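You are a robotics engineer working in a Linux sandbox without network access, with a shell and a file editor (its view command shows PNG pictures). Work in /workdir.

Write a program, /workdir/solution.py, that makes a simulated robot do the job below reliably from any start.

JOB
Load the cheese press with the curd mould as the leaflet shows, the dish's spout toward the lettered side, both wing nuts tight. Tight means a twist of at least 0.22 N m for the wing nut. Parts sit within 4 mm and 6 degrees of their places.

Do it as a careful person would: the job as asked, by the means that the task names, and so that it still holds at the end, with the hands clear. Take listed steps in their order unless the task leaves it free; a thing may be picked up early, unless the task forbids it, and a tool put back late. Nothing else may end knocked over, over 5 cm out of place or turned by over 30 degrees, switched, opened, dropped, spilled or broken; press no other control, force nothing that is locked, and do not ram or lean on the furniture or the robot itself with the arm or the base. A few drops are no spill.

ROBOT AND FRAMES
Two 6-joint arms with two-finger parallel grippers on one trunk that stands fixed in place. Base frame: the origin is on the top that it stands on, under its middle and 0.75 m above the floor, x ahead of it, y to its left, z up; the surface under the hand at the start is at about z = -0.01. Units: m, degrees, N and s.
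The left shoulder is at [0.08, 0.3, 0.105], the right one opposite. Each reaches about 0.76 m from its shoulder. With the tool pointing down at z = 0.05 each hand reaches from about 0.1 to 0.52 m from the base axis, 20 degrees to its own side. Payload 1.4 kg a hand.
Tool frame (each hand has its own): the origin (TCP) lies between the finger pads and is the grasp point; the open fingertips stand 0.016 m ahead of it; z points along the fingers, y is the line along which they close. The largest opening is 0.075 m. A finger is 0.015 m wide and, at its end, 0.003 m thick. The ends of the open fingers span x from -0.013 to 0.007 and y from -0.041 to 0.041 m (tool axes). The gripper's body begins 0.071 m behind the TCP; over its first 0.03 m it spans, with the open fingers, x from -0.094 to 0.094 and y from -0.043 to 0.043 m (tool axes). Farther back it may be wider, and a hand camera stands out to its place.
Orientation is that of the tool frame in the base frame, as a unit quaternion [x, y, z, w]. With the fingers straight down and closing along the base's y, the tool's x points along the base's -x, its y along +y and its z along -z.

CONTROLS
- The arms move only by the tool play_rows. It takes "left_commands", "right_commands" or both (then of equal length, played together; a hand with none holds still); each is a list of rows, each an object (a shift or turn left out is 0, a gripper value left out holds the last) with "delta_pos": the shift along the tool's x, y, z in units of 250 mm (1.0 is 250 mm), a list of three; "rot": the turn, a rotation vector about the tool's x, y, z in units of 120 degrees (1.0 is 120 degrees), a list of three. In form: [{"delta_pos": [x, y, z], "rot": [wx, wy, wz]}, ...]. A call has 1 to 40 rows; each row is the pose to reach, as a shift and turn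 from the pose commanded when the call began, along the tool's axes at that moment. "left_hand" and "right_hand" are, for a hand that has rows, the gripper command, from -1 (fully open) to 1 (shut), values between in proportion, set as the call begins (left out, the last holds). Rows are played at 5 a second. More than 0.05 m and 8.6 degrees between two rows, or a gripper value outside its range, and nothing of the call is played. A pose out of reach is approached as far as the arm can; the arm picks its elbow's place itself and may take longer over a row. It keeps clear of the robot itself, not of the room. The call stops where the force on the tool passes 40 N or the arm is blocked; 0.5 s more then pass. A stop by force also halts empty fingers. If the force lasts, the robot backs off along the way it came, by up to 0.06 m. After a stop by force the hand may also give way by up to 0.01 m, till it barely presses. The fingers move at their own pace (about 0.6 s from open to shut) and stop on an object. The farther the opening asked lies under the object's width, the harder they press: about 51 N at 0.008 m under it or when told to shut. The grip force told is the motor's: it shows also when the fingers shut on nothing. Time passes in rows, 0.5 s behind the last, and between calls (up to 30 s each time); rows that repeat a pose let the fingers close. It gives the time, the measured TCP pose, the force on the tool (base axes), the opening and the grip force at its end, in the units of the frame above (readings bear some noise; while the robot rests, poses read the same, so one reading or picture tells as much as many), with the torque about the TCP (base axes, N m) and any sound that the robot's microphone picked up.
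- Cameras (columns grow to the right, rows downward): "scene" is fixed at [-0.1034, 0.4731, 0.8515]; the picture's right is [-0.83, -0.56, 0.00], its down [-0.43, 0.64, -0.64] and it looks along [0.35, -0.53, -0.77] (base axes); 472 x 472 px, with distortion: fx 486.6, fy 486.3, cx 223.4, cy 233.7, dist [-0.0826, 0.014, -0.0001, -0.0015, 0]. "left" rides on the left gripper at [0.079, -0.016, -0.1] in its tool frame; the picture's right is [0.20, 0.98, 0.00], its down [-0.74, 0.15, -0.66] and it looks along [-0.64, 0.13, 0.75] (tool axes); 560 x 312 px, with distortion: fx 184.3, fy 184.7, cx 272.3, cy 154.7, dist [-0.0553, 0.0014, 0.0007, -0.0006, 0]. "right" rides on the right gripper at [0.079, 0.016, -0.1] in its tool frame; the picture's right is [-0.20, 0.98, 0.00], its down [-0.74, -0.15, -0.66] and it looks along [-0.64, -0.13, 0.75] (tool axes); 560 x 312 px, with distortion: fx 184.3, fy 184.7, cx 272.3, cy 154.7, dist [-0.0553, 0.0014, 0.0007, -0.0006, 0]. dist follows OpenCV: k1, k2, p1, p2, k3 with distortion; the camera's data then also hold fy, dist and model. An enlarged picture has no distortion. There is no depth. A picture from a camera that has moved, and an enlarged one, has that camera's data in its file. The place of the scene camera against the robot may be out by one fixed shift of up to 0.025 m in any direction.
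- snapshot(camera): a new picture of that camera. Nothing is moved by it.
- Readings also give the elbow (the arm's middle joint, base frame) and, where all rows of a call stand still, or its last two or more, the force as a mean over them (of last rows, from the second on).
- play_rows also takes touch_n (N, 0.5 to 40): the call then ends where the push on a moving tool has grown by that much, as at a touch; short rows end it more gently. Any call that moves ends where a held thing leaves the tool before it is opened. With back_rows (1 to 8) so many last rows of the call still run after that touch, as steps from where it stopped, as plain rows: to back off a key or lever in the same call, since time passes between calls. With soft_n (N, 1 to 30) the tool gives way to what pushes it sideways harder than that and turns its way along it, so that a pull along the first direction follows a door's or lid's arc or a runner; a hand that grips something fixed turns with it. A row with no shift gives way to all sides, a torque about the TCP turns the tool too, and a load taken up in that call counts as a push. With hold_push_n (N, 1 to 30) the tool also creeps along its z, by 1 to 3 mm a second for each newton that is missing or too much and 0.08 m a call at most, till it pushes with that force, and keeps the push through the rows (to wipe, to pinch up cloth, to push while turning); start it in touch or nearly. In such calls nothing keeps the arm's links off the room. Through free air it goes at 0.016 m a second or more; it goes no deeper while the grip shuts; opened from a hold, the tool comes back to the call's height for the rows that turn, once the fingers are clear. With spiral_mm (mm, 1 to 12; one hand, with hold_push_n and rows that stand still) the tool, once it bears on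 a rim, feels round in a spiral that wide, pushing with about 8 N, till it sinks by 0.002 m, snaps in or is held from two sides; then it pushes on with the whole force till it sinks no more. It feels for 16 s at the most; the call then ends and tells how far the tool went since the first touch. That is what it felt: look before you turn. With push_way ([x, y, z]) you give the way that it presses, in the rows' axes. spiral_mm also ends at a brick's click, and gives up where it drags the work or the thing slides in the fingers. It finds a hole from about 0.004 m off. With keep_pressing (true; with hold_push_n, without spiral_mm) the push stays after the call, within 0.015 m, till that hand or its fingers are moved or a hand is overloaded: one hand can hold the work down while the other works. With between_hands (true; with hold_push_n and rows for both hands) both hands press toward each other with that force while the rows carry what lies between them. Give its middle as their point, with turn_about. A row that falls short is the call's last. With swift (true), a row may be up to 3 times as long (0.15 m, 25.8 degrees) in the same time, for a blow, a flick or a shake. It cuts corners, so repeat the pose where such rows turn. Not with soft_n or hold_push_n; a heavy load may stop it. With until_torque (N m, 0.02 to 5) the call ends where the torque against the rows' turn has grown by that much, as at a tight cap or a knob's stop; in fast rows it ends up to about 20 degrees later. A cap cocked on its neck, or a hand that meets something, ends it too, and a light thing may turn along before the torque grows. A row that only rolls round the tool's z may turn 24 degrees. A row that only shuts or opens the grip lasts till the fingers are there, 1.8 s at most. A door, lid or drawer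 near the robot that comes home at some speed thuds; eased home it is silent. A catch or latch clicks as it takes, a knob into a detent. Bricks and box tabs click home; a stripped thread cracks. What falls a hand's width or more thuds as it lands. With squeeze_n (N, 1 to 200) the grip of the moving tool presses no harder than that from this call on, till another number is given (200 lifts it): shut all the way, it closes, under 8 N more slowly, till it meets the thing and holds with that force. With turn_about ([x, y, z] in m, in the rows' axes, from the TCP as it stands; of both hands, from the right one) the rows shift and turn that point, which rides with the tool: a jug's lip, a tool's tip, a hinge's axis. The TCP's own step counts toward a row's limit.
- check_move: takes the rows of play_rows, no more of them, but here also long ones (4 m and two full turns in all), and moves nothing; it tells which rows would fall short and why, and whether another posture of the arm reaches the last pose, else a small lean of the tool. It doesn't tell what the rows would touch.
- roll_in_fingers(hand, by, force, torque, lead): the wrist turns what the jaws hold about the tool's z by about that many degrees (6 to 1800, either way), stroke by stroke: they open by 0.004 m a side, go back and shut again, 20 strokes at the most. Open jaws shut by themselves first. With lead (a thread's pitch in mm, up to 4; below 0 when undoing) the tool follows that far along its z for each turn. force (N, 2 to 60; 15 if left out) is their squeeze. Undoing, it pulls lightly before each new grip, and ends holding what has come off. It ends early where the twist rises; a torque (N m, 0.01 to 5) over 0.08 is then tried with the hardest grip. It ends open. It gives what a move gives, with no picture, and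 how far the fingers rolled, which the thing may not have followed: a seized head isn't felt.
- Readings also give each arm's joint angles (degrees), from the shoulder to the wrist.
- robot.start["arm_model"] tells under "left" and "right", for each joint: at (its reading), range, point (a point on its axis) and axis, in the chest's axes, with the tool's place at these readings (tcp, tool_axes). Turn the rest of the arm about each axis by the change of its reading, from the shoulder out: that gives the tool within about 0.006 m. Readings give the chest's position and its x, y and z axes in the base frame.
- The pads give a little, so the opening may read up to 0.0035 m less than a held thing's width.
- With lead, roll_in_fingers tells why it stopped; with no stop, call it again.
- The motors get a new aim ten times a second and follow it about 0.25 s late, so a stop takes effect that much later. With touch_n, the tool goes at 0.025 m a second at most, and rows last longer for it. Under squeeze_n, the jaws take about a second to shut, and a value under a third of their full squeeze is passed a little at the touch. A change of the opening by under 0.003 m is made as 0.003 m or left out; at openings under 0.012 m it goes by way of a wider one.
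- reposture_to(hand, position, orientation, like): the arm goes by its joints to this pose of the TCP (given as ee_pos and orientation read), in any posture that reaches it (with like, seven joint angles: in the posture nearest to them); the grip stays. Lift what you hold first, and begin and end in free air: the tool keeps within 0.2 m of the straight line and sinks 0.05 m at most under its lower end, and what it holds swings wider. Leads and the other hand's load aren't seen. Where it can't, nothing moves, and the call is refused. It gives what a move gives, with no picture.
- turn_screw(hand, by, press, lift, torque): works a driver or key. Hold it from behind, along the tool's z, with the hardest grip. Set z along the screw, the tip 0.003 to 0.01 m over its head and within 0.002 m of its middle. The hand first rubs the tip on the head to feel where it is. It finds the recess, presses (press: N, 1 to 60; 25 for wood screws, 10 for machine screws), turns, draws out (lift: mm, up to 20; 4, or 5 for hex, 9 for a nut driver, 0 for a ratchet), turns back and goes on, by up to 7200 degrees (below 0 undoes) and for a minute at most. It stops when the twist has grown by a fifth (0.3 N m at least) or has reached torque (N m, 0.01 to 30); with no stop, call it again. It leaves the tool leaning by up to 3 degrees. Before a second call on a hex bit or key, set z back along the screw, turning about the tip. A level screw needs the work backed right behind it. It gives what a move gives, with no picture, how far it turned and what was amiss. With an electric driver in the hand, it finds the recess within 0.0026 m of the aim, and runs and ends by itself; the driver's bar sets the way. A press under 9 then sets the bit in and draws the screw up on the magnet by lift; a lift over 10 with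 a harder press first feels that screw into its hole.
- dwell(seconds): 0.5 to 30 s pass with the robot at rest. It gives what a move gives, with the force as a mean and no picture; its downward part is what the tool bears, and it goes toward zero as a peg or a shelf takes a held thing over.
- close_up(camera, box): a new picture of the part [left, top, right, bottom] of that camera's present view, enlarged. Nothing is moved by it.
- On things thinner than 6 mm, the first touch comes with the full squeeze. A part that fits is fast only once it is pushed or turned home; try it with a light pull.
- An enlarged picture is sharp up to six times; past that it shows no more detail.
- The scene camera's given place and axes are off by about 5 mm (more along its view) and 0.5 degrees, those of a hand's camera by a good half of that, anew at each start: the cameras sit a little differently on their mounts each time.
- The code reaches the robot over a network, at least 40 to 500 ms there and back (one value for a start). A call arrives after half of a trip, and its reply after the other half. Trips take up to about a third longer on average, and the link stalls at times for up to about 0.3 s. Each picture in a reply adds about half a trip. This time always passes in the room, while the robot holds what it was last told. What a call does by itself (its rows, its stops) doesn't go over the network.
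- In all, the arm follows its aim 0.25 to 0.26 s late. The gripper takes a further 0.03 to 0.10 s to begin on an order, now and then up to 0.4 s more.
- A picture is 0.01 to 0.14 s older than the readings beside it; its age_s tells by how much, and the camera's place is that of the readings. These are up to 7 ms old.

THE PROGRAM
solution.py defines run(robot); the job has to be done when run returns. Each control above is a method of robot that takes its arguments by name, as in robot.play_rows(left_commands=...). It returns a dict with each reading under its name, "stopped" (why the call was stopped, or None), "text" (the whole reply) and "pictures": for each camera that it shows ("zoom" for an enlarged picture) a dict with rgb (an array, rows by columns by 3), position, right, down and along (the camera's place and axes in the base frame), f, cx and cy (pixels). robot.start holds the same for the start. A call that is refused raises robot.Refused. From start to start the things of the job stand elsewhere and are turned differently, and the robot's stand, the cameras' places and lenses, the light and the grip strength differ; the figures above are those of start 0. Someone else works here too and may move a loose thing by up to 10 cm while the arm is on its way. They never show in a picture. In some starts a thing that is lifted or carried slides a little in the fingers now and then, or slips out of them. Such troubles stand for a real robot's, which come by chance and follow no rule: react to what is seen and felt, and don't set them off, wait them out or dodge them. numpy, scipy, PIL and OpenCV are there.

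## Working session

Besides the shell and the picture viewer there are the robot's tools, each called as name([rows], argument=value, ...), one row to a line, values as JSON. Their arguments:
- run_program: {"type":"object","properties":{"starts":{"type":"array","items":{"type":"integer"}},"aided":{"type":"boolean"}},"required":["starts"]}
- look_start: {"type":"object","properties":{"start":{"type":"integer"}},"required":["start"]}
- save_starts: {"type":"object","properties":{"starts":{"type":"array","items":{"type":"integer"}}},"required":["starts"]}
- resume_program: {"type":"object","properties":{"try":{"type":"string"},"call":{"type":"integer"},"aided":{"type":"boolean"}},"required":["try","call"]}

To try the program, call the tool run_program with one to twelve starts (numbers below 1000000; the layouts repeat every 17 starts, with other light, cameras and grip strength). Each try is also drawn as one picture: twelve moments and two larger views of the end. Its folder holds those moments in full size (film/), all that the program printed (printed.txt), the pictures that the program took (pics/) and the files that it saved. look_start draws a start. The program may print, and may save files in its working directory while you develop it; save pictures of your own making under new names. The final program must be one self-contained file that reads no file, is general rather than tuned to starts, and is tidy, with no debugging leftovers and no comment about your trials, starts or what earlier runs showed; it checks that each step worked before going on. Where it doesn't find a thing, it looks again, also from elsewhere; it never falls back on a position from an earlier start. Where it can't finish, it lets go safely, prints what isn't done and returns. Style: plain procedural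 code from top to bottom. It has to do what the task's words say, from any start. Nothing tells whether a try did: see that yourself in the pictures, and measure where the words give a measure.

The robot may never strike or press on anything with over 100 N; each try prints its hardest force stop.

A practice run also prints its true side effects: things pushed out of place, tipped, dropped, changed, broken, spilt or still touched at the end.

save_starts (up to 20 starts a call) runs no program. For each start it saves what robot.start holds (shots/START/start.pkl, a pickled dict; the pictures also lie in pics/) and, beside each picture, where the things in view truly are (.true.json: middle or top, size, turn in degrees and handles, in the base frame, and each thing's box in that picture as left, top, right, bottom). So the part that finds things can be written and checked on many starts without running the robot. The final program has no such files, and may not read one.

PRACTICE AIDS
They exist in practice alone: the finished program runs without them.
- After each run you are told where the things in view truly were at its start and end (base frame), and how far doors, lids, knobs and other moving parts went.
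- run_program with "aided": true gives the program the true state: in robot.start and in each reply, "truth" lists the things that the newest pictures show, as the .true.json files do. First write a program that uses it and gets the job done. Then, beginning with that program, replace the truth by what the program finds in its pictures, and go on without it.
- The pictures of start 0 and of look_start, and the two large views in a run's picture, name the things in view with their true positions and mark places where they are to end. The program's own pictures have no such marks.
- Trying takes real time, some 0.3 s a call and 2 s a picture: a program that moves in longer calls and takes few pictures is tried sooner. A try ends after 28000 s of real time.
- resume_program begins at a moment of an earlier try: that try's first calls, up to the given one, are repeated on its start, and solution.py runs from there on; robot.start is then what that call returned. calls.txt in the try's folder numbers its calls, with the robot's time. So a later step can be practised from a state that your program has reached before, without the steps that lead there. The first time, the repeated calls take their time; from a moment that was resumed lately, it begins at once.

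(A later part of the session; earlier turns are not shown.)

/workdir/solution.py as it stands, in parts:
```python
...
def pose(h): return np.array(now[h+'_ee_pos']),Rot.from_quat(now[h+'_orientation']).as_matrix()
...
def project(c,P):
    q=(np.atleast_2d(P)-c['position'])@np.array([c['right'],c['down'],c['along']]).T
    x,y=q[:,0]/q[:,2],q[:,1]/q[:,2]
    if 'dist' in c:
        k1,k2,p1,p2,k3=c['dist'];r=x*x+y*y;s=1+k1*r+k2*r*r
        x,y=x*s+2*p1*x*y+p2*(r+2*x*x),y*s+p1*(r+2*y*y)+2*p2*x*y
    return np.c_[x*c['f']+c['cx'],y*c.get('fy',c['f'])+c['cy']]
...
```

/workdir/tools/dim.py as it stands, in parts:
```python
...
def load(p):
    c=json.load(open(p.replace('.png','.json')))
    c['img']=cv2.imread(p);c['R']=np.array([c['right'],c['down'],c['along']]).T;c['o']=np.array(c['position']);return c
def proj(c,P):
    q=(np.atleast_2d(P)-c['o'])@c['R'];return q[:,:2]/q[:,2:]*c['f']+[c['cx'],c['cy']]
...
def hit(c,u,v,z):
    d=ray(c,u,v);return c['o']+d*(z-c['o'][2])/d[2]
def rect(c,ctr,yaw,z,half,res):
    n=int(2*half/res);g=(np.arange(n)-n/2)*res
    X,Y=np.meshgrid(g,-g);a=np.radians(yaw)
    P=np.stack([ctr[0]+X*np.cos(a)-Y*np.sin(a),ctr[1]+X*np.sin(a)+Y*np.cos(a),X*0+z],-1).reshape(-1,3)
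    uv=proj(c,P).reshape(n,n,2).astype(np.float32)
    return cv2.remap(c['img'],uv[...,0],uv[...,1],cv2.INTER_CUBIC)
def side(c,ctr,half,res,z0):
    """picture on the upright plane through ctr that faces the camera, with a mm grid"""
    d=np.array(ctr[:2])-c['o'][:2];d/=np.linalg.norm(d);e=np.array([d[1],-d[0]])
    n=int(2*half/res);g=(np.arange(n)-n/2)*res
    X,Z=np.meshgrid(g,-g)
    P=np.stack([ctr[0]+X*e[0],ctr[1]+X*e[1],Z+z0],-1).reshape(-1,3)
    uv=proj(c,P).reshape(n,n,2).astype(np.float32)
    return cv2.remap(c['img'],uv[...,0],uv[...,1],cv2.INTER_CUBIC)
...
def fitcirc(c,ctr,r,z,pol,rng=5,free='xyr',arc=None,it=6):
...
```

View /tmp/a.png

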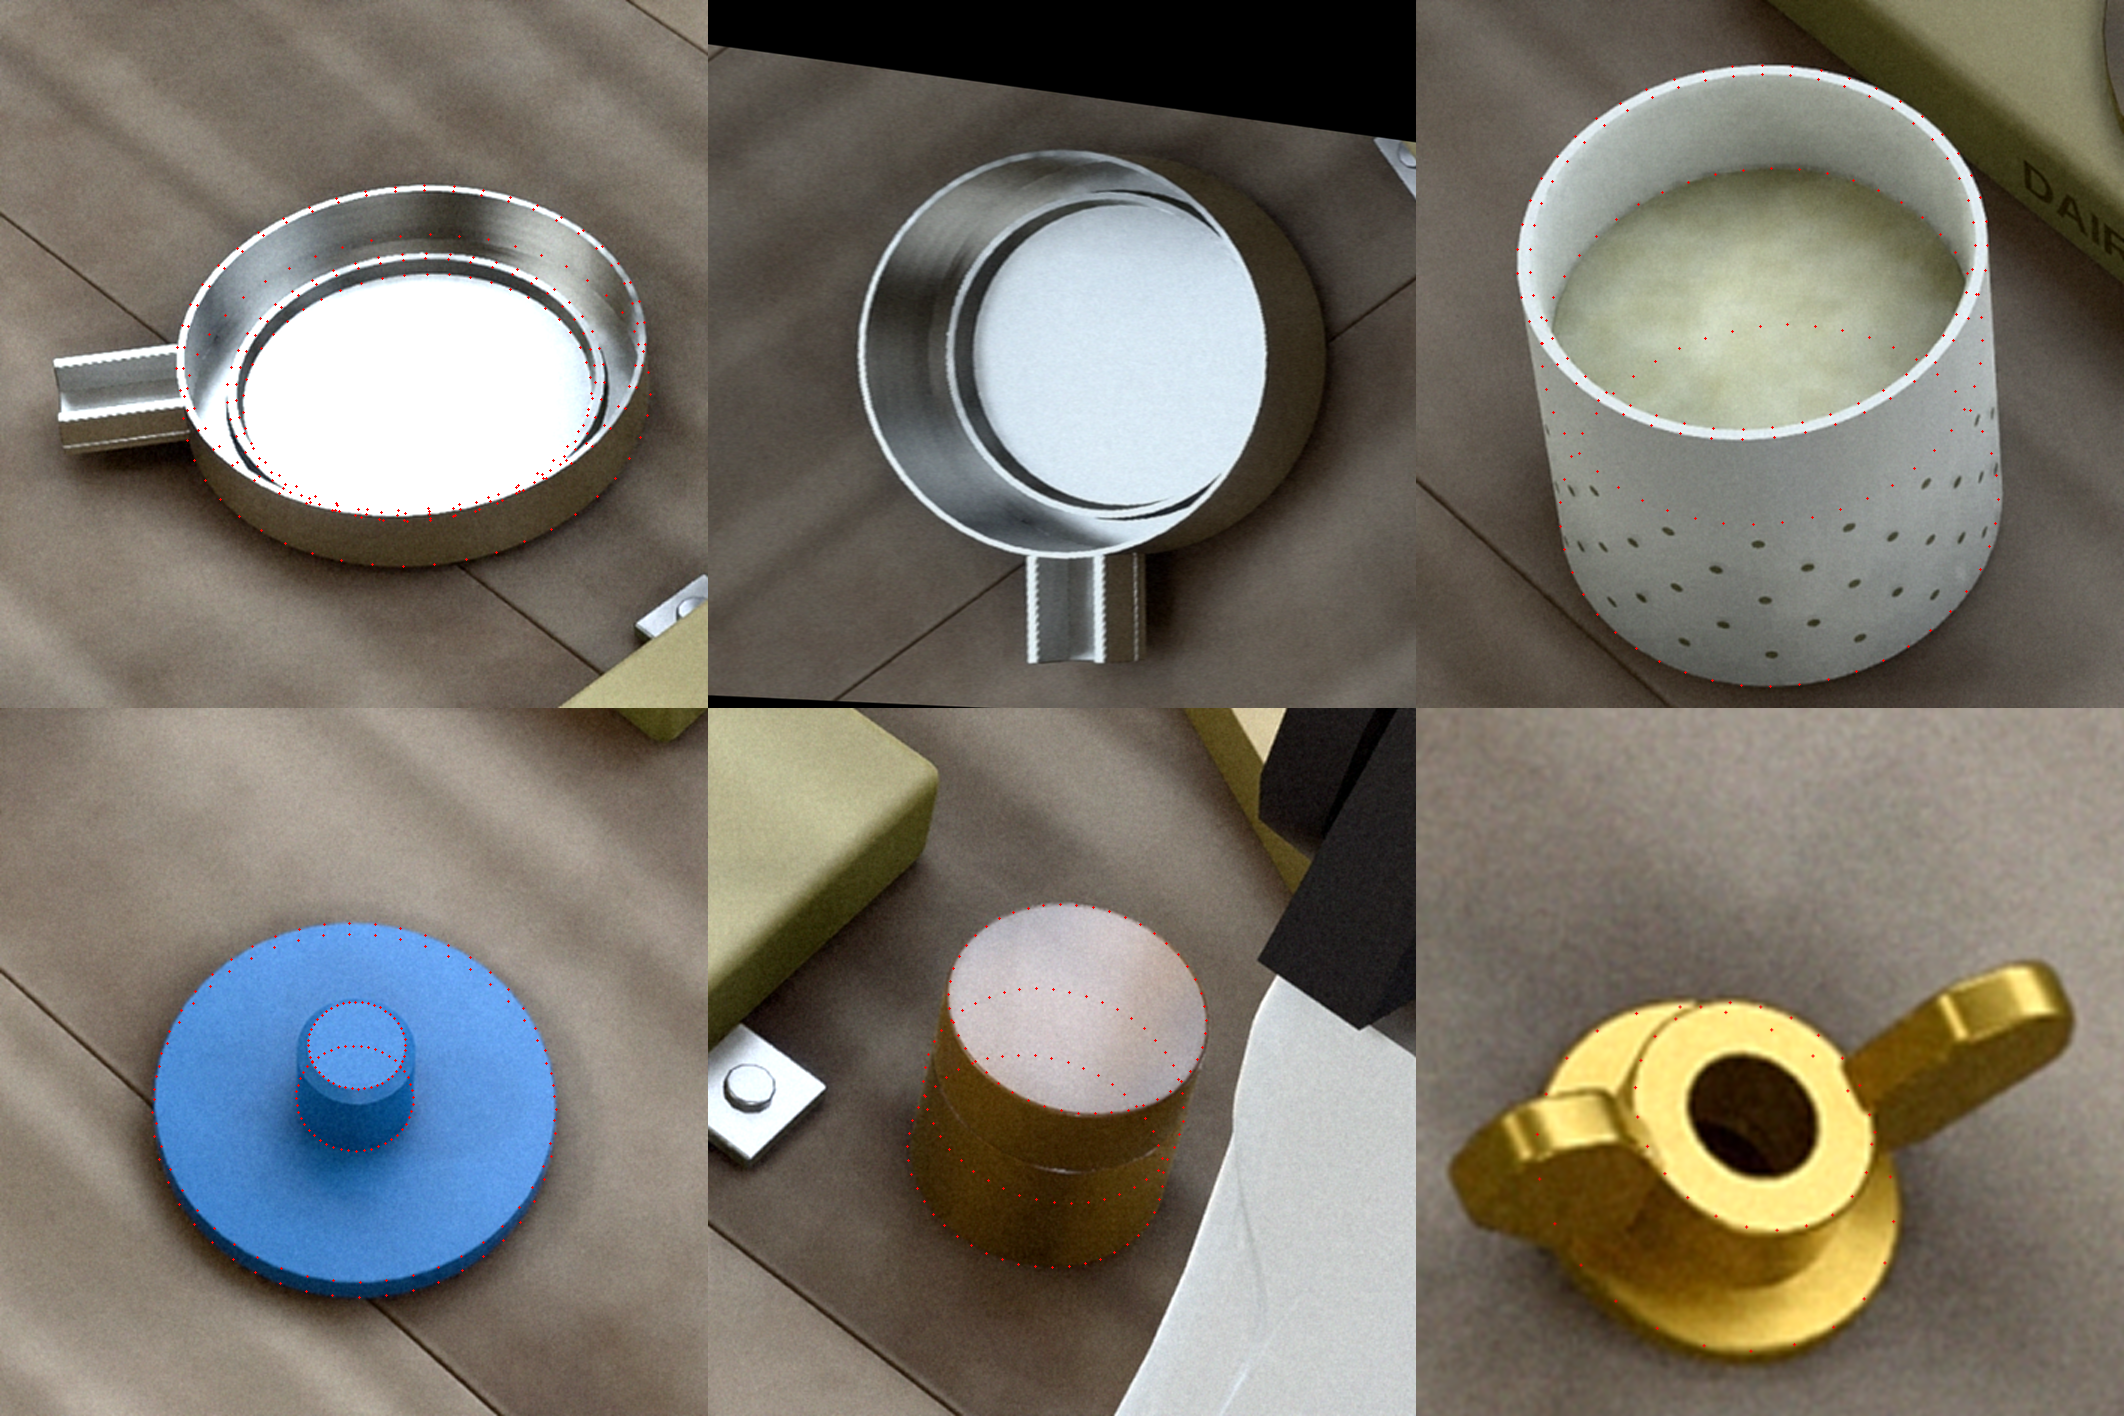

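```bash
cd /workdir; cat > /tmp/g.py <<'E'
import sys;sys.path.insert(0,'tools')
from dim import *
np.set_printoptions(precision=4,suppress=True)
ims=[]
c=load('runs/003_start0/pics/003_zoom.png');zt=0.02
p=hit(c,705-472,233,zt+.005)
x,e=fitcirc(c,p,0.066,zt+.005,1,8,'xyr',(100,260));print('ring outer far',x,e)
for nm,r,z,pol,fr,arc in [('outer top',.066,.025,0,'xyr',None)]:
    x,e=fitcirc(c,p,r,z,pol,3,fr,arc);print(nm,x,e)
a=hit(c,791-472,117,zt+.003);b=hit(c,602-472,355,zt+.003)
xa,e=fitcirc(c,a,.009,zt+.003,-1,4,'xyr',(-120,120));xb,e=fitcirc(c,b,.009,zt+.003,-1,4,'xyr',(-120,120));print(xa,xb,np.linalg.norm(xa[:2]-xb[:2]))
p=(xa[:2]+xb[:2])/2;yaw=np.degrees(np.arctan2(*(xb[:2]-xa[:2])[::-1]))-90;print(p,yaw)
for nm,r,z,pol,fr,arc in [('outer top far',.066,.025,1,'rz',(90,270)),('inner top near',.060,.025,-1,'rz',(-90,90)),('inner foot far',.060,.02,-1,'rz',(100,260)),('outer foot near',.066,.02,1,'rz',(-80,80))]:
    x,e=fitcirc(c,p,r,z,pol,4,fr,arc);print(nm,x,e)
def grid(im,res,step=0.01):
    n=im.shape[0]
    for k in range(-20,21):
        q=int(round(n/2+k*step/res))
        if 0<=q<n:
            col=(0,0,255) if k%5==0 else (0,255,0)
            im[::8,q]=col;im[q,::8]=col
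    return im
ims.append(grid(rect(c,p,yaw,zt,0.16,0.0004),0.0004))
s=grid(side(c,xb[:2],0.08,0.0002,zt+0.07),0.0002);ims.append(s)
cv2.imwrite('/tmp/a.png',np.hstack(ims))
c=load('runs/003_start0/pics/004_zoom.png');p=hit(c,1321-944,171,.008);print(fitcirc(c,p,.005,.008,1,4))
c=load('runs/004_start11/pics/008_zoom.png');p=hit(c,(1663-1272)/.9,(581-424)/.9,.008);print(fitcirc(c,p,.005,.008,1,4))
c=load('runs/003_start0/pics/007_zoom.png');p=hit(c,1199-944,586-472,.003);x,e=fitcirc(c,p,.004,.003,1,4);print(x)
n=400;res=0.00015;g=(np.arange(n)-n/2)*res;X,Z=np.meshgrid(g,-g);a=np.radians(56);e=np.array([np.cos(a),np.sin(a)]);m=np.array([-e[1],e[0]])*0.002
P=np.stack([x[0]+X*e[0]+m[0],x[1]+X*e[1]+m[1],Z+0.0],-1).reshape(-1,3);uv=proj(c,P).reshape(n,n,2).astype(np.float32)
cv2.imwrite('/tmp/b.png',grid(cv2.remap(c['img'],uv[...,0],uv[...,1],cv2.INTER_CUBIC),res,0.005))
E
python3 /tmp/g.py
```

```text
ring outer far [ 0.2084 -0.008   0.0621  0.025 ] 0.6418141167032549
outer top [ 0.2048 -0.0036  0.0649  0.025 ] 0.7898507055729679
[ 0.2099 -0.0984  0.0081  0.023 ] [0.2086 0.0904 0.0082 0.023 ] 0.1888842188326647
[ 0.2092 -0.004 ] 0.3920720106396658
outer top far [ 0.2092 -0.004   0.0658  0.0249] 0.23407509310423746
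inner top near [ 0.2092 -0.004   0.0588  0.0239] 0.2271798824575726
inner foot far [ 0.2092 -0.004   0.0587  0.0208] 0.24423079147315715
outer foot near [ 0.2092 -0.004   0.0658  0.0217] 0.28697101894348714
(array([ 0.2446, -0.3255,  0.0048,  0.008 ]), np.float64(0.22517972604742478))
(array([ 0.5047, -0.0304,  0.0049,  0.008 ]), np.float64(0.23839436851433615))
[ 0.4018 -0.3034  0.0042  0.003 ]
```

View /tmp/a.png

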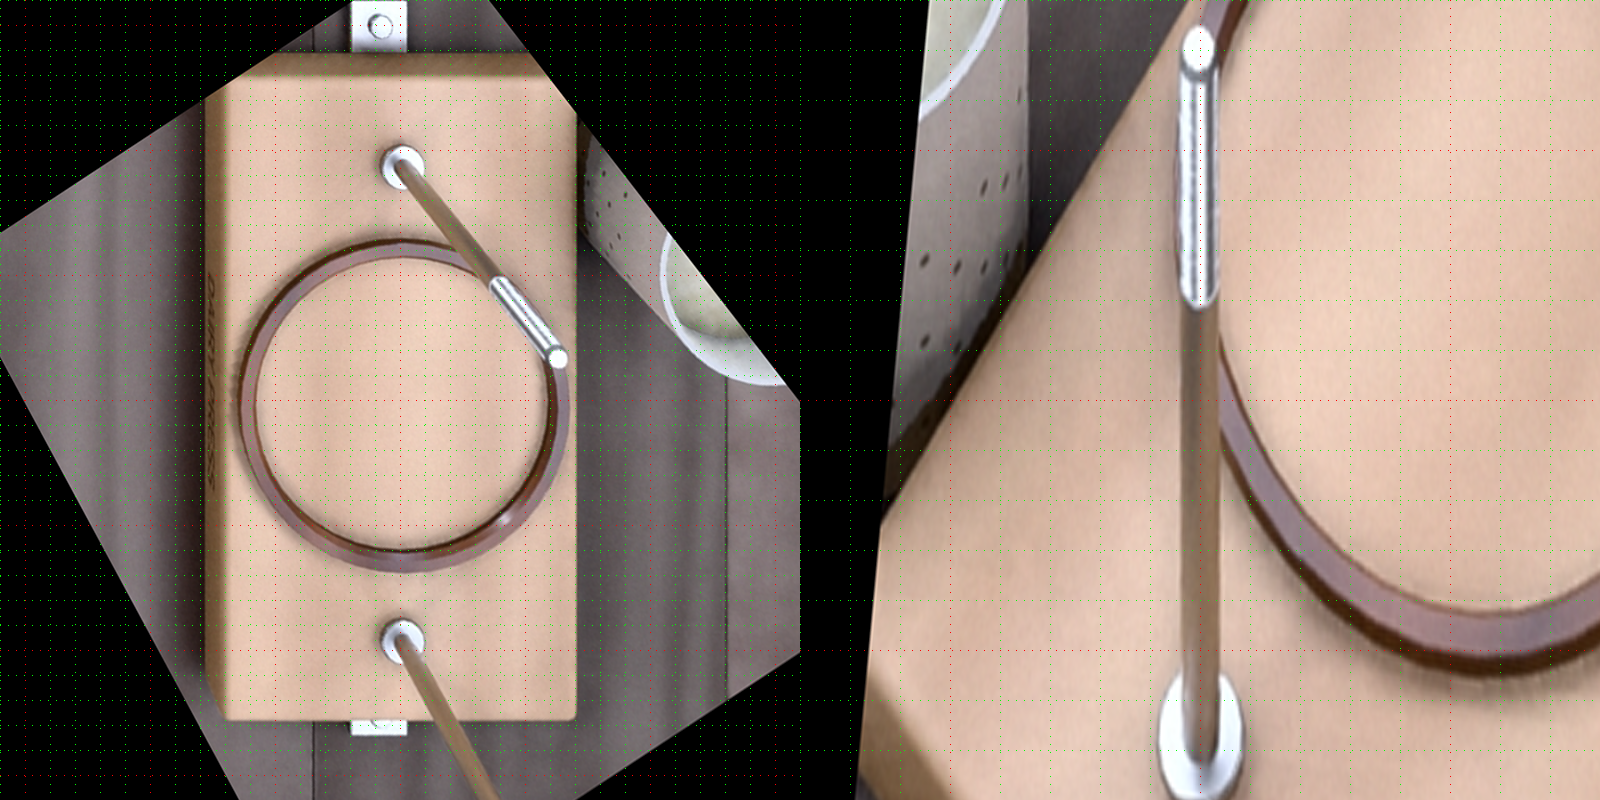

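View /tmp/b.png

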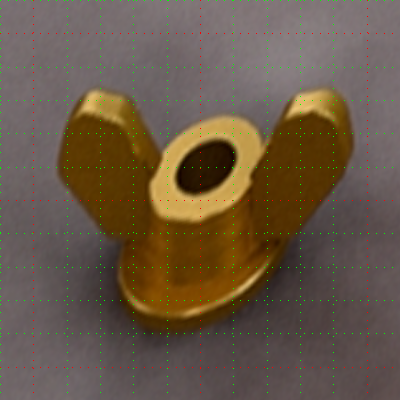

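```bash
cd /workdir; mkdir -p src
cat > src/a_geometry.py <<'E'
"""Loads the cheese press: dish, mould, follower, block, bar and two wing nuts.

Every part has a small model of its edges. The scene camera finds the parts on
the table; the hand cameras fit the models again from close by, so that each
grip and each placing is steered by what the hand itself sees.
"""
import cv2
import numpy as np
from scipy.spatial import ConvexHull
from scipy.spatial.transform import Rotation

# ---------------------------------------------------------------- frames

UP = np.array([0.0, 0.0, 1.0])
DOWN = np.diag([-1.0, 1.0, -1.0, 1.0])


def shift(x=0.0, y=0.0, z=0.0):
    T = np.eye(4)
    T[:3, 3] = x, y, z
    return T


def turn(x=0.0, y=0.0, z=0.0):
    """The frame turned by a rotation vector in degrees."""
    T = np.eye(4)
    T[:3, :3] = cv2.Rodrigues(np.radians([x, y, z]))[0]
    return T


def inv(T):
    U = np.eye(4)
    U[:3, :3] = T[:3, :3].T
    U[:3, 3] = -T[:3, :3].T @ T[:3, 3]
    return U


def carry(T, points):
    return np.asarray(points) @ T[:3, :3].T + T[:3, 3]


def rotvec(T):
    return Rotation.from_matrix(T[:3, :3]).as_rotvec(degrees=True)


def yaw_of(T):
    return np.degrees(np.arctan2(T[1, 0] - T[0, 1], T[0, 0] + T[1, 1]))


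def tilt_of(T):
    return np.degrees(np.arccos(np.clip(T[2, 2], -1, 1)))


def upright(T, z=None):
    """The frame T stood level, at height z if given."""
    return shift(T[0, 3], T[1, 3], T[2, 3] if z is None else z) @ turn(z=yaw_of(T))


def nudged(T, step):
    """T moved about its own origin by a shift (m) and a turn (degrees) in the outer axes."""
    U = turn(*step[3:]) @ T
    U[:3, 3] = T[:3, 3] + step[:3]
    return U


def gap(A, B):
    """The step for nudged() that takes A to B."""
    return np.r_[B[:3, 3] - A[:3, 3], rotvec(B @ inv(A))]


def wrap(angle):
    return (angle + 180) % 360 - 180


def unit(v):
    return v / np.maximum(np.linalg.norm(v, axis=-1, keepdims=True), 1e-12)


E
cat > src/b_shapes.py <<'E'
# ---------------------------------------------------------------- shapes
# A part's frame lies in the middle of its foot, z up. An edge is a set of rows
# (point, tangent, outward direction, radius, facing, light):
#   radius  above 0 for the axis of a round body whose two contours are meant
#   facing  1 or -1 if it shows only where its outward side faces the eye or faces away
#   light   1 or -1 if the outer or the inner side is known to be the lighter one

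BASE_TOP, ROD_TOP, ROD_Y = 0.030, 0.170, 0.095


def ring(r, z, facing=0, light=0, y=0.0, n=None):
    a = np.linspace(0, 2 * np.pi, n or max(16, int(r * 1300)), endpoint=False)
    c, s, o = np.cos(a), np.sin(a), np.zeros(len(a))
    return np.c_[r * c, y + r * s, o + z, -s, c, o, c, s, o, o, o + facing, o + light]


def line(p, q, out, facing=0, light=0, radius=0.0, pitch=0.005):
    p, q = np.array(p, float), np.array(q, float)
    n = max(3, int(np.linalg.norm(q - p) / pitch))
    points = p + np.outer((np.arange(n) + 0.5) / n, q - p)
    return np.c_[points, np.tile(np.r_[unit(q - p), out, radius, facing, light], (n, 1))]


def tube(p, q, radius, light=0, pitch=0.005):
    return np.vstack([line(p, q, (0, 0, 0), 0, light, s * radius, pitch) for s in (1, -1)])


def oblong(a, b, z, edge, **how):
    """The four sides of a level rectangle with half sides a and b, made by edge()."""
    sides = [((s * a, -b, z), (s * a, b, z), (s, 0, 0)) for s in (1, -1)]
    sides += [((-a, s * b, z), (a, s * b, z), (0, s, 0)) for s in (1, -1)]
    return np.vstack([edge(*(side if edge is line else side[:2]), **how) for side in sides])


def corners(xs, ys, zs):
    return np.array([(x, y, z) for x in xs for y in ys for z in zs], float)


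def shape(edges, cans=(), lumps=()):
    """cans are upright tubes (y, inner r, outer r, foot, top), lumps convex sets of points."""
    return dict(edges=np.vstack(edges) if len(edges) else np.zeros((0, 12)), cans=list(cans),
                lumps=[np.unique(ConvexHull(p).equations.round(6), axis=0) for p in lumps])


def wing_edges():
    corner = [(0.0135, 0.003), (0.0215, 0.013), (0.0215, 0.018), (0.019, 0.0225), (0.0145, 0.0235), (0.009, 0.015)]
    edges = []
    for s in (1, -1):
        for (r0, z0), (r1, z1) in zip(corner, corner[1:]):
            edges.append(tube((s * (r0 - 0.001), 0, z0), (s * (r1 - 0.001), 0, z1), 0.002, pitch=0.002))
    return edges


RODS = (ROD_Y, -ROD_Y)
SHAPES = dict(
    press=shape(
        [oblong(0.067, 0.127, 0.027, tube, radius=0.003),
         oblong(0.069, 0.129, 0.029, line, facing=1, light=-1, pitch=0.012),
         ring(0.066, 0.034, -1), ring(0.0592, 0.034, 1), ring(0.0592, 0.030, -1, -1), ring(0.066, 0.030, 1, 1)]
        + [ring(0.0085, 0.032, y=y) for y in RODS]
        + [tube((0, y, 0.04), (0, y, 0.168), 0.004) for y in RODS]
        + [ring(0.003, ROD_TOP, light=-1, y=y) for y in RODS],
        [(y, 0, 0.0038, 0.03, 0.169) for y in RODS],
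        [corners((-0.068, 0.068), (-0.128, 0.128), (0, 0.0285))]),
    dish=shape(
        [ring(0.058, 0.020, light=-1), ring(0.0562, 0.020, light=1), ring(0.0445, 0.0025, -1, -1),
         ring(0.045, 0.007, -1, 1), ring(0.058, 0.0025, 1)]
        + [line((0.060, s * y, 0.020), (0.088, s * y, 0.020), (0, s, 0), light=k, pitch=0.002)
           for s in (1, -1) for y, k in ((0.011, -1), (0.009, 1))],
        [(0, 0.0565, 0.0578, 0, 0.0197), (0, 0, 0.0578, 0, 0.002)],
        [corners((0.058, 0.088), (-0.0105, 0.0105), (0.011, 0.019))]),
    mould=shape(
        [ring(0.0425, 0.080, light=-1), ring(0.040, 0.080, light=1), ring(0.0425, 0.001, 1),
         tube((0, 0, 0.004), (0, 0, 0.078), 0.0425)],
        [(0, 0.0403, 0.0422, 0, 0.0797), (0, 0, 0.0422, 0, 0.052)]),
    follower=shape(
        [ring(0.038, 0.008, light=0), ring(0.038, 0.0015, 1), ring(0.009, 0.028, light=-1),
         ring(0.011, 0.008, 1, 1), tube((0, 0, 0.010), (0, 0, 0.026), 0.011, 1, 0.003)],
        [(0, 0, 0.0377, 0, 0.0077), (0, 0, 0.0107, 0, 0.026)]),
    block=shape(
        [ring(0.0237, 0.050, n=60), ring(0.024, 0.0005, 1, n=60), tube((0, 0, 0.002), (0, 0, 0.048), 0.024, pitch=0.003)],
        [(0, 0, 0.0235, 0, 0.0495)]),
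    bar=shape(
        [oblong(0.019, 0.120, 0.018, line, light=0, pitch=0.004), oblong(0.019, 0.120, 0.0, line, facing=1, pitch=0.008)]
        + [ring(0.005, 0.018, light=1, y=y, n=20) for y in RODS],
        [], [corners((-0.0187, 0.0187), (-0.1197, 0.1197), (0, 0.0177))]),
    nut=shape(
        [ring(0.0042, 0.013, light=1, n=24), ring(0.0078, 0.013, light=-1, n=24), ring(0.012, 0.002, -1, n=32),
         ring(0.012, 0.0, 1, n=32)] + wing_edges(),
        [(0, 0, 0.0076, 0, 0.0127), (0, 0, 0.0117, 0, 0.0017)],
        [np.array([(s * r, y, z) for y in (-0.0015, 0.0015) for r, z in
                   ((0.008, 0.003), (0.013, 0.003), (0.0205, 0.013), (0.019, 0.0215), (0.0145, 0.0225), (0.008, 0.013))])
         for s in (1, -1)]))


def outline(body, eye):
    """Points, tangents, outward directions and light sides of the edges as seen from eye."""
    e = body['edges']
    P, along, out = e[:, :3].copy(), e[:, 3:6], e[:, 6:9].copy()
    k = e[:, 9] != 0
    sight = eye - P[k]
    sight -= along[k] * np.sum(sight * along[k], 1, keepdims=True)
    lean = np.minimum(np.abs(e[k, 9:10]) / np.linalg.norm(sight, axis=1, keepdims=True), 0.99)
    out[k] = np.sign(e[k, 9:10]) * np.cross(along[k], unit(sight)) * np.sqrt(1 - lean ** 2) + unit(sight) * lean
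    P[k] += np.abs(e[k, 9:10]) * out[k]
    shown = e[:, 10] * np.sum(out * (eye - P), 1) >= 0
    shown &= ~hidden(body, eye, P)
    return P[shown], along[shown], out[shown], e[shown, 11]


def hidden(body, eye, P):
    """Which of the points P the body hides from eye (all in the body's frame)."""
    ray = eye - P
    ray = np.where(np.abs(ray) < 1e-9, 1e-9, ray)
    result = np.zeros(len(P), bool)
    for y, inner, outer, foot, top in body['cans']:
        slab = np.sort([(foot - P[:, 2]) / ray[:, 2], (top - P[:, 2]) / ray[:, 2]], axis=0)
        off = P[:, :2] - (0, y)
        a = np.sum(ray[:, :2] ** 2, 1)
        mid = -np.sum(off * ray[:, :2], 1) / a
        miss = np.sum(off ** 2, 1) / a - mid ** 2
        wide, narrow = (np.sqrt(np.maximum(r * r / a - miss, 0)) for r in (outer, inner))
        first = np.maximum(np.maximum(slab[0], mid - wide), 0)
        last = np.minimum(np.minimum(slab[1], mid + wide), 1)
        result |= (first < last) & ((first < mid - narrow) | (last > mid + narrow))
    for planes in body['lumps']:
        rate = ray @ planes[:, :3].T
        cut = -(P @ planes[:, :3].T + planes[:, 3]) / np.where(np.abs(rate) < 1e-12, 1e-12, rate)
        first = np.maximum(np.where(rate < 0, cut, 0).max(1), 0)
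        last = np.minimum(np.where(rate >= 0, cut, 1).min(1), 1)
        result |= first < last
    return result


E
cat > src/c_vision.py <<'E'
# ---------------------------------------------------------------- pictures

def make_view(picture):
    T = np.eye(4)
    u, _, vt = np.linalg.svd(np.array([picture['right'], picture['down'], picture['along']]).T)
    T[:3, :3], T[:3, 3] = u @ vt, picture['position']
    rgb = np.asarray(picture['rgb'], np.float32) / 255
    lab = cv2.GaussianBlur(cv2.cvtColor(rgb, cv2.COLOR_RGB2LAB), (0, 0), 0.9)
    return dict(T=T, lab=lab, rgb=rgb, f=np.array([picture['f'], picture.get('fy', picture['f'])]),
                centre=np.array([picture['cx'], picture['cy']]), dist=picture.get('dist'), cover=[])


def pixel(view, P):
    q = carry(inv(view['T']), P)
    xy = q[..., :2] / np.maximum(q[..., 2:], 1e-3)
    if view['dist'] is not None:
        r2 = np.minimum(np.sum(xy ** 2, -1, keepdims=True), 5.0)
        xy = xy * (1 + view['dist'][0] * r2 + view['dist'][1] * r2 ** 2)
    return xy * view['f'] + view['centre']


def in_picture(view, uv, border=2):
    h, w = view['lab'].shape[:2]
    return np.all((uv >= border) & (uv < (w - 1 - border, h - 1 - border)), axis=-1)


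def sample(image, uv):
    uv = np.asarray(uv, np.float32)
    return cv2.remap(image, uv[..., 0], uv[..., 1], cv2.INTER_LINEAR, borderMode=cv2.BORDER_REPLICATE)


def traced(view, body, T, others=()):
    """The body's visible edge points at pose T: place, pixel, outward normal in the picture, light side."""
    eye = view['T'][:3, 3]
    P, along, out, light = outline(body, carry(inv(T), eye))
    P, along, out = carry(T, P), along @ T[:3, :3].T, out @ T[:3, :3].T
    uv = pixel(view, P)
    shown = in_picture(view, uv, 4)
    for other, U in list(others) + view['cover']:
        shown &= ~hidden(other, carry(inv(U), eye), carry(inv(U), P))
    way = pixel(view, P + 1e-4 * along) - uv
    normal = unit(way[:, ::-1] * (1, -1))
    normal *= np.sign(np.sum(normal * (pixel(view, P + 1e-4 * out) - uv), 1) + 1e-12)[:, None]
    return P[shown], uv[shown], normal[shown], light[shown]


def edge_profiles(view, uv, normal, light, reach):
    """Across each edge point: where the picture has edges that run the same way, and how clear they are."""
    s = np.arange(-np.ceil(reach) - 1, np.ceil(reach) + 1.1, 1.0)
    spots = uv[:, None] + normal[:, None] * s[:, None]
    side = 1.5 * normal[:, None, ::-1] * (1, -1)
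    a, b, c = (sample(view['lab'], spots + k * side) for k in (-1, 0, 1))
    across = np.gradient(a + b + c, axis=1) / 3
    size = np.linalg.norm(across, axis=2)
    lengthwise = np.linalg.norm(c - a, axis=2) / 3
    clear = size ** 2 / (size ** 2 + 1.5 ** 2 + 3 * lengthwise ** 2) * (0.6 + 0.4 * size / (size + 5))
    clear *= np.where(light[:, None] * across[..., 0] < 0, 0.1, 1.0)
    left, mid, right = size[:, :-2], size[:, 1:-1], size[:, 2:]
    peak = (mid >= left) & (mid > right) & in_picture(view, spots[:, 1:-1], 1)
    where = s[1:-1] + np.clip(0.5 * (right - left) / np.maximum(2 * mid - left - right, 1e-6), -0.5, 0.5)
    return where, clear[:, 1:-1] * peak


def refine(views, body, T, slack, reach=0.006, others=(), anchor=None):
    """Fits the body's edges to the pictures from pose T on.

    slack tells how far (m, m, m, degrees, degrees, degrees) the pose may be from
    anchor. Gives the pose, the share of its edges that were found, and the
    information that the pictures hold on the pose.
    """
    anchor = T if anchor is None else anchor
    prior = np.diag(1 / np.maximum(slack, 1e-6) ** 2)
    share, info = 0.0, np.zeros((6, 6))
    for width in np.r_[np.geomspace(reach, 0.0008, 5), 0.0004]:
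        rows = []
        for view in views:
            P, uv, normal, light = traced(view, body, T, others)
            if len(P) < 4:
                continue
            rate = np.stack([np.sum((pixel(view, P + 1e-4 * e) - uv) * normal, 1) / 1e-4 for e in np.eye(3)], 1)
            J = np.c_[rate, np.radians(np.cross(P - T[:3, 3], rate))]
            spread = np.maximum(0.5 * width * np.linalg.norm(rate, axis=1), 0.8)
            rows.append((J, spread, *edge_profiles(view, uv, normal, light, min(2.5 * spread.max() + 1, 60))))
        if not rows:
            return T, 0.0, np.zeros((6, 6))
        step, offset = np.zeros(6), gap(anchor, T)
        for _ in range(8):
            info, pull, found = np.zeros((6, 6)), np.zeros(6), []
            for J, spread, where, clear in rows:
                miss = where - (J @ step)[:, None]
                vote = clear * np.exp(-0.5 * (miss / spread[:, None]) ** 2)
                total = vote.sum(1)
                weight = total / (total + 0.3) / (3 * spread ** 2)
                info += J.T @ (J * weight[:, None])
                pull += J.T @ (weight * np.sum(vote * miss, 1) / (total + 1e-9))
                found.append(np.max(clear * np.exp(-0.5 * (miss / (spread[:, None] + 0.4)) ** 4), 1))
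            step += np.linalg.solve(info + prior, pull - prior @ (offset + step))
        T, share = nudged(T, step), float(np.mean(np.concatenate(found)))
    return T, share, info


def slide(view, body, T, span, turns=(0,), others=(), keep=3):
    """The best few poses for the body's edges within span of T, shifted level and turned about the vertical."""
    scale = view['f'][0] / np.linalg.norm(T[:3, 3] - view['T'][:3, 3])
    pitch = max(span / 14, 1.2 / scale)
    lab = cv2.GaussianBlur(view['lab'], (0, 0), max(0.5, 0.25 * pitch * scale))
    field = cv2.GaussianBlur(edge_field(lab), (0, 0), 0.5 * pitch * scale)
    n = int(np.ceil(span / pitch))
    grid = np.stack(np.meshgrid(*[np.arange(-n, n + 1) * pitch] * 2, [0.0]), -1).reshape(-1, 3)
    tried = []
    for angle in turns:
        U = nudged(T, np.r_[0, 0, 0, 0, 0, angle])
        P, _, normal, light = traced(dict(view, lab=np.empty((10 ** 5, 10 ** 5, 0)), centre=view['centre'] + 5e4), body, U, others)
        if len(P) < 8:
            continue
        P, normal = P[::len(P) // 150 + 1], normal[::len(P) // 150 + 1]
        uv = pixel(view, P + grid[:, None])
        double = np.c_[normal[:, 0] ** 2 - normal[:, 1] ** 2, 2 * normal[:, 0] * normal[:, 1]]
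        score = np.mean(np.sum(sample(field, uv) * double, 2) * in_picture(view, uv), 1)
        tried += [(score[k], np.r_[grid[k], 0, 0, angle]) for k in np.argsort(-score)[:40]]
    best = []
    for _, step in sorted(tried, key=lambda t: -t[0]):
        if all(np.linalg.norm(step[:2] - b[:2]) > 2.5 * pitch or abs(step[5] - b[5]) > 12 for b in best):
            best.append(step)
            if len(best) == keep:
                break
    return [nudged(T, step) for step in best]


def edge_field(lab):
    """Thin edges as vectors of twice their direction's angle, so that either light side counts alike."""
    gx, gy = (cv2.Sobel(lab, cv2.CV_32F, *k, scale=0.125) for k in ((1, 0), (0, 1)))
    field = np.dstack([np.sum(gx * gx - gy * gy, 2), np.sum(2 * gx * gy, 2)])
    power = np.sum(gx * gx + gy * gy, 2)
    return field / (power + cv2.GaussianBlur(power, (0, 0), 3) + 1.0)[..., None]


E
cat > tools/dbg.py <<'E'
import json,pickle,glob,sys
def load_src(*names):
    g={}
    for p in sorted(glob.glob('/workdir/src/*.py')):
        if not names or p.split('/')[-1][0] in names: exec(compile(open(p).read(),p,'exec'),g)
    return g
import numpy as np,cv2
np.set_printoptions(precision=4,suppress=True,linewidth=160)
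def picture(p):
    c=json.load(open(p.replace('.png','.json')));c['rgb']=cv2.imread(p)[...,::-1].copy();return c
def draw(g,view,items,s=1,gain=1.0,others=()):
    im=np.clip(view['rgb'][...,::-1]*255*gain,0,255).astype(np.uint8)
    im=cv2.resize(im,None,fx=s,fy=s,interpolation=cv2.INTER_CUBIC)
    cols=[(0,0,255),(0,255,0),(255,255,0),(255,0,255),(0,255,255),(255,128,0),(0,128,255),(255,255,255)]
    for k,(b,T) in enumerate(items):
        b=g['SHAPES'][b] if isinstance(b,str) else b
        for p in (g['traced'](view,b,T,others)[1]+.5)*s-.5:
            x,y=int(round(p[0])),int(round(p[1]));im[y:y+(2 if s>1 else 1),x:x+2]=cols[k%8]
    return im
def sheet(ims,path,cols=3,labels=None):
    h=max(i.shape[0] for i in ims);w=max(i.shape[1] for i in ims);M=np.zeros((h*((len(ims)+cols-1)//cols),w*cols,3),np.uint8)
    for k,i in enumerate(ims):
        y,x=k//cols*h,k%cols*w;M[y:y+i.shape[0],x:x+i.shape[1]]=i
        if labels: cv2.putText(M,str(labels[k]),(x+3,y+14),0,.45,(0,255,255),1)
    cv2.imwrite(path,M)
def truth(s):
    T={}
    for c in('scene','left','right'):
        for t in json.load(open(f'/workdir/shots/{s%17}/pics/000_{c}.true.json'))['things']: T[(t['name'],tuple(t['centre']))]=t
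    return list(T.values())
E
cat > /tmp/g.py <<'E'
import sys;sys.path.insert(0,'tools')
from dbg import *
import time
g=load_src();globals().update(g)
ims=[];L=[]
for p,T0,sp in [('003_start0/pics/003_zoom',shift(.22,.01,-.01),.03),('003_start0/pics/019_zoom',shift(.22,.01,-.01),.04),('003_start0/pics/030_zoom',shift(.22,.01,-.01),.04),('003_start0/pics/032_zoom',shift(.22,.01,-.01),.04)]:
    v=make_view(picture('runs/'+p+'.png'));t=time.time()
    c=slide(v,SHAPES['press'],T0,sp,(-6,-3,0,3,6));t1=time.time()-t
    r=[refine([v],SHAPES['press'],U,np.r_[.03,.03,.02,5,5,10],0.015) for U in c]
    T,sh,info=max(r,key=lambda x:x[1])
    print(p,[round(x[1],2) for x in r],T[:3,3],rotvec(T),np.sqrt(np.diag(np.linalg.inv(info))),t1,time.time()-t)
    ims.append(draw(g,v,[('press',T)],1.4))
sheet(ims,'/tmp/a.png',2)
E
python3 /tmp/g.py
```

```text
003_start0/pics/003_zoom [0.58, 0.58, 0.58] [ 0.2105 -0.0049 -0.0111] [ 0.2193 -0.243   0.4652] [0.0003 0.0005 0.0008 0.0849 0.0893 0.0626] 0.07869148254394531 0.2631230354309082
003_start0/pics/019_zoom [0.65, 0.65, 0.65] [0.2213 0.0287 0.0008] [ 2.1804 -2.3756  3.289 ] [0.0002 0.0004 0.0005 0.085  0.0848 0.0717] 0.06488394737243652 0.20894932746887207
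003_start0/pics/030_zoom [0.62, 0.62, 0.62] [ 0.2153  0.0338 -0.001 ] [ 2.7684 -1.3785  3.5299] [0.0002 0.0003 0.0004 0.1188 0.0693 0.0995] 0.059555768966674805 0.2458038330078125
003_start0/pics/032_zoom [0.67, 0.67, 0.67] [ 0.215   0.0343 -0.0027] [ 2.9865 -1.1054  3.8709] [0.0003 0.0003 0.0006 0.1465 0.1663 0.1656] 0.05398249626159668 0.18761610984802246
```

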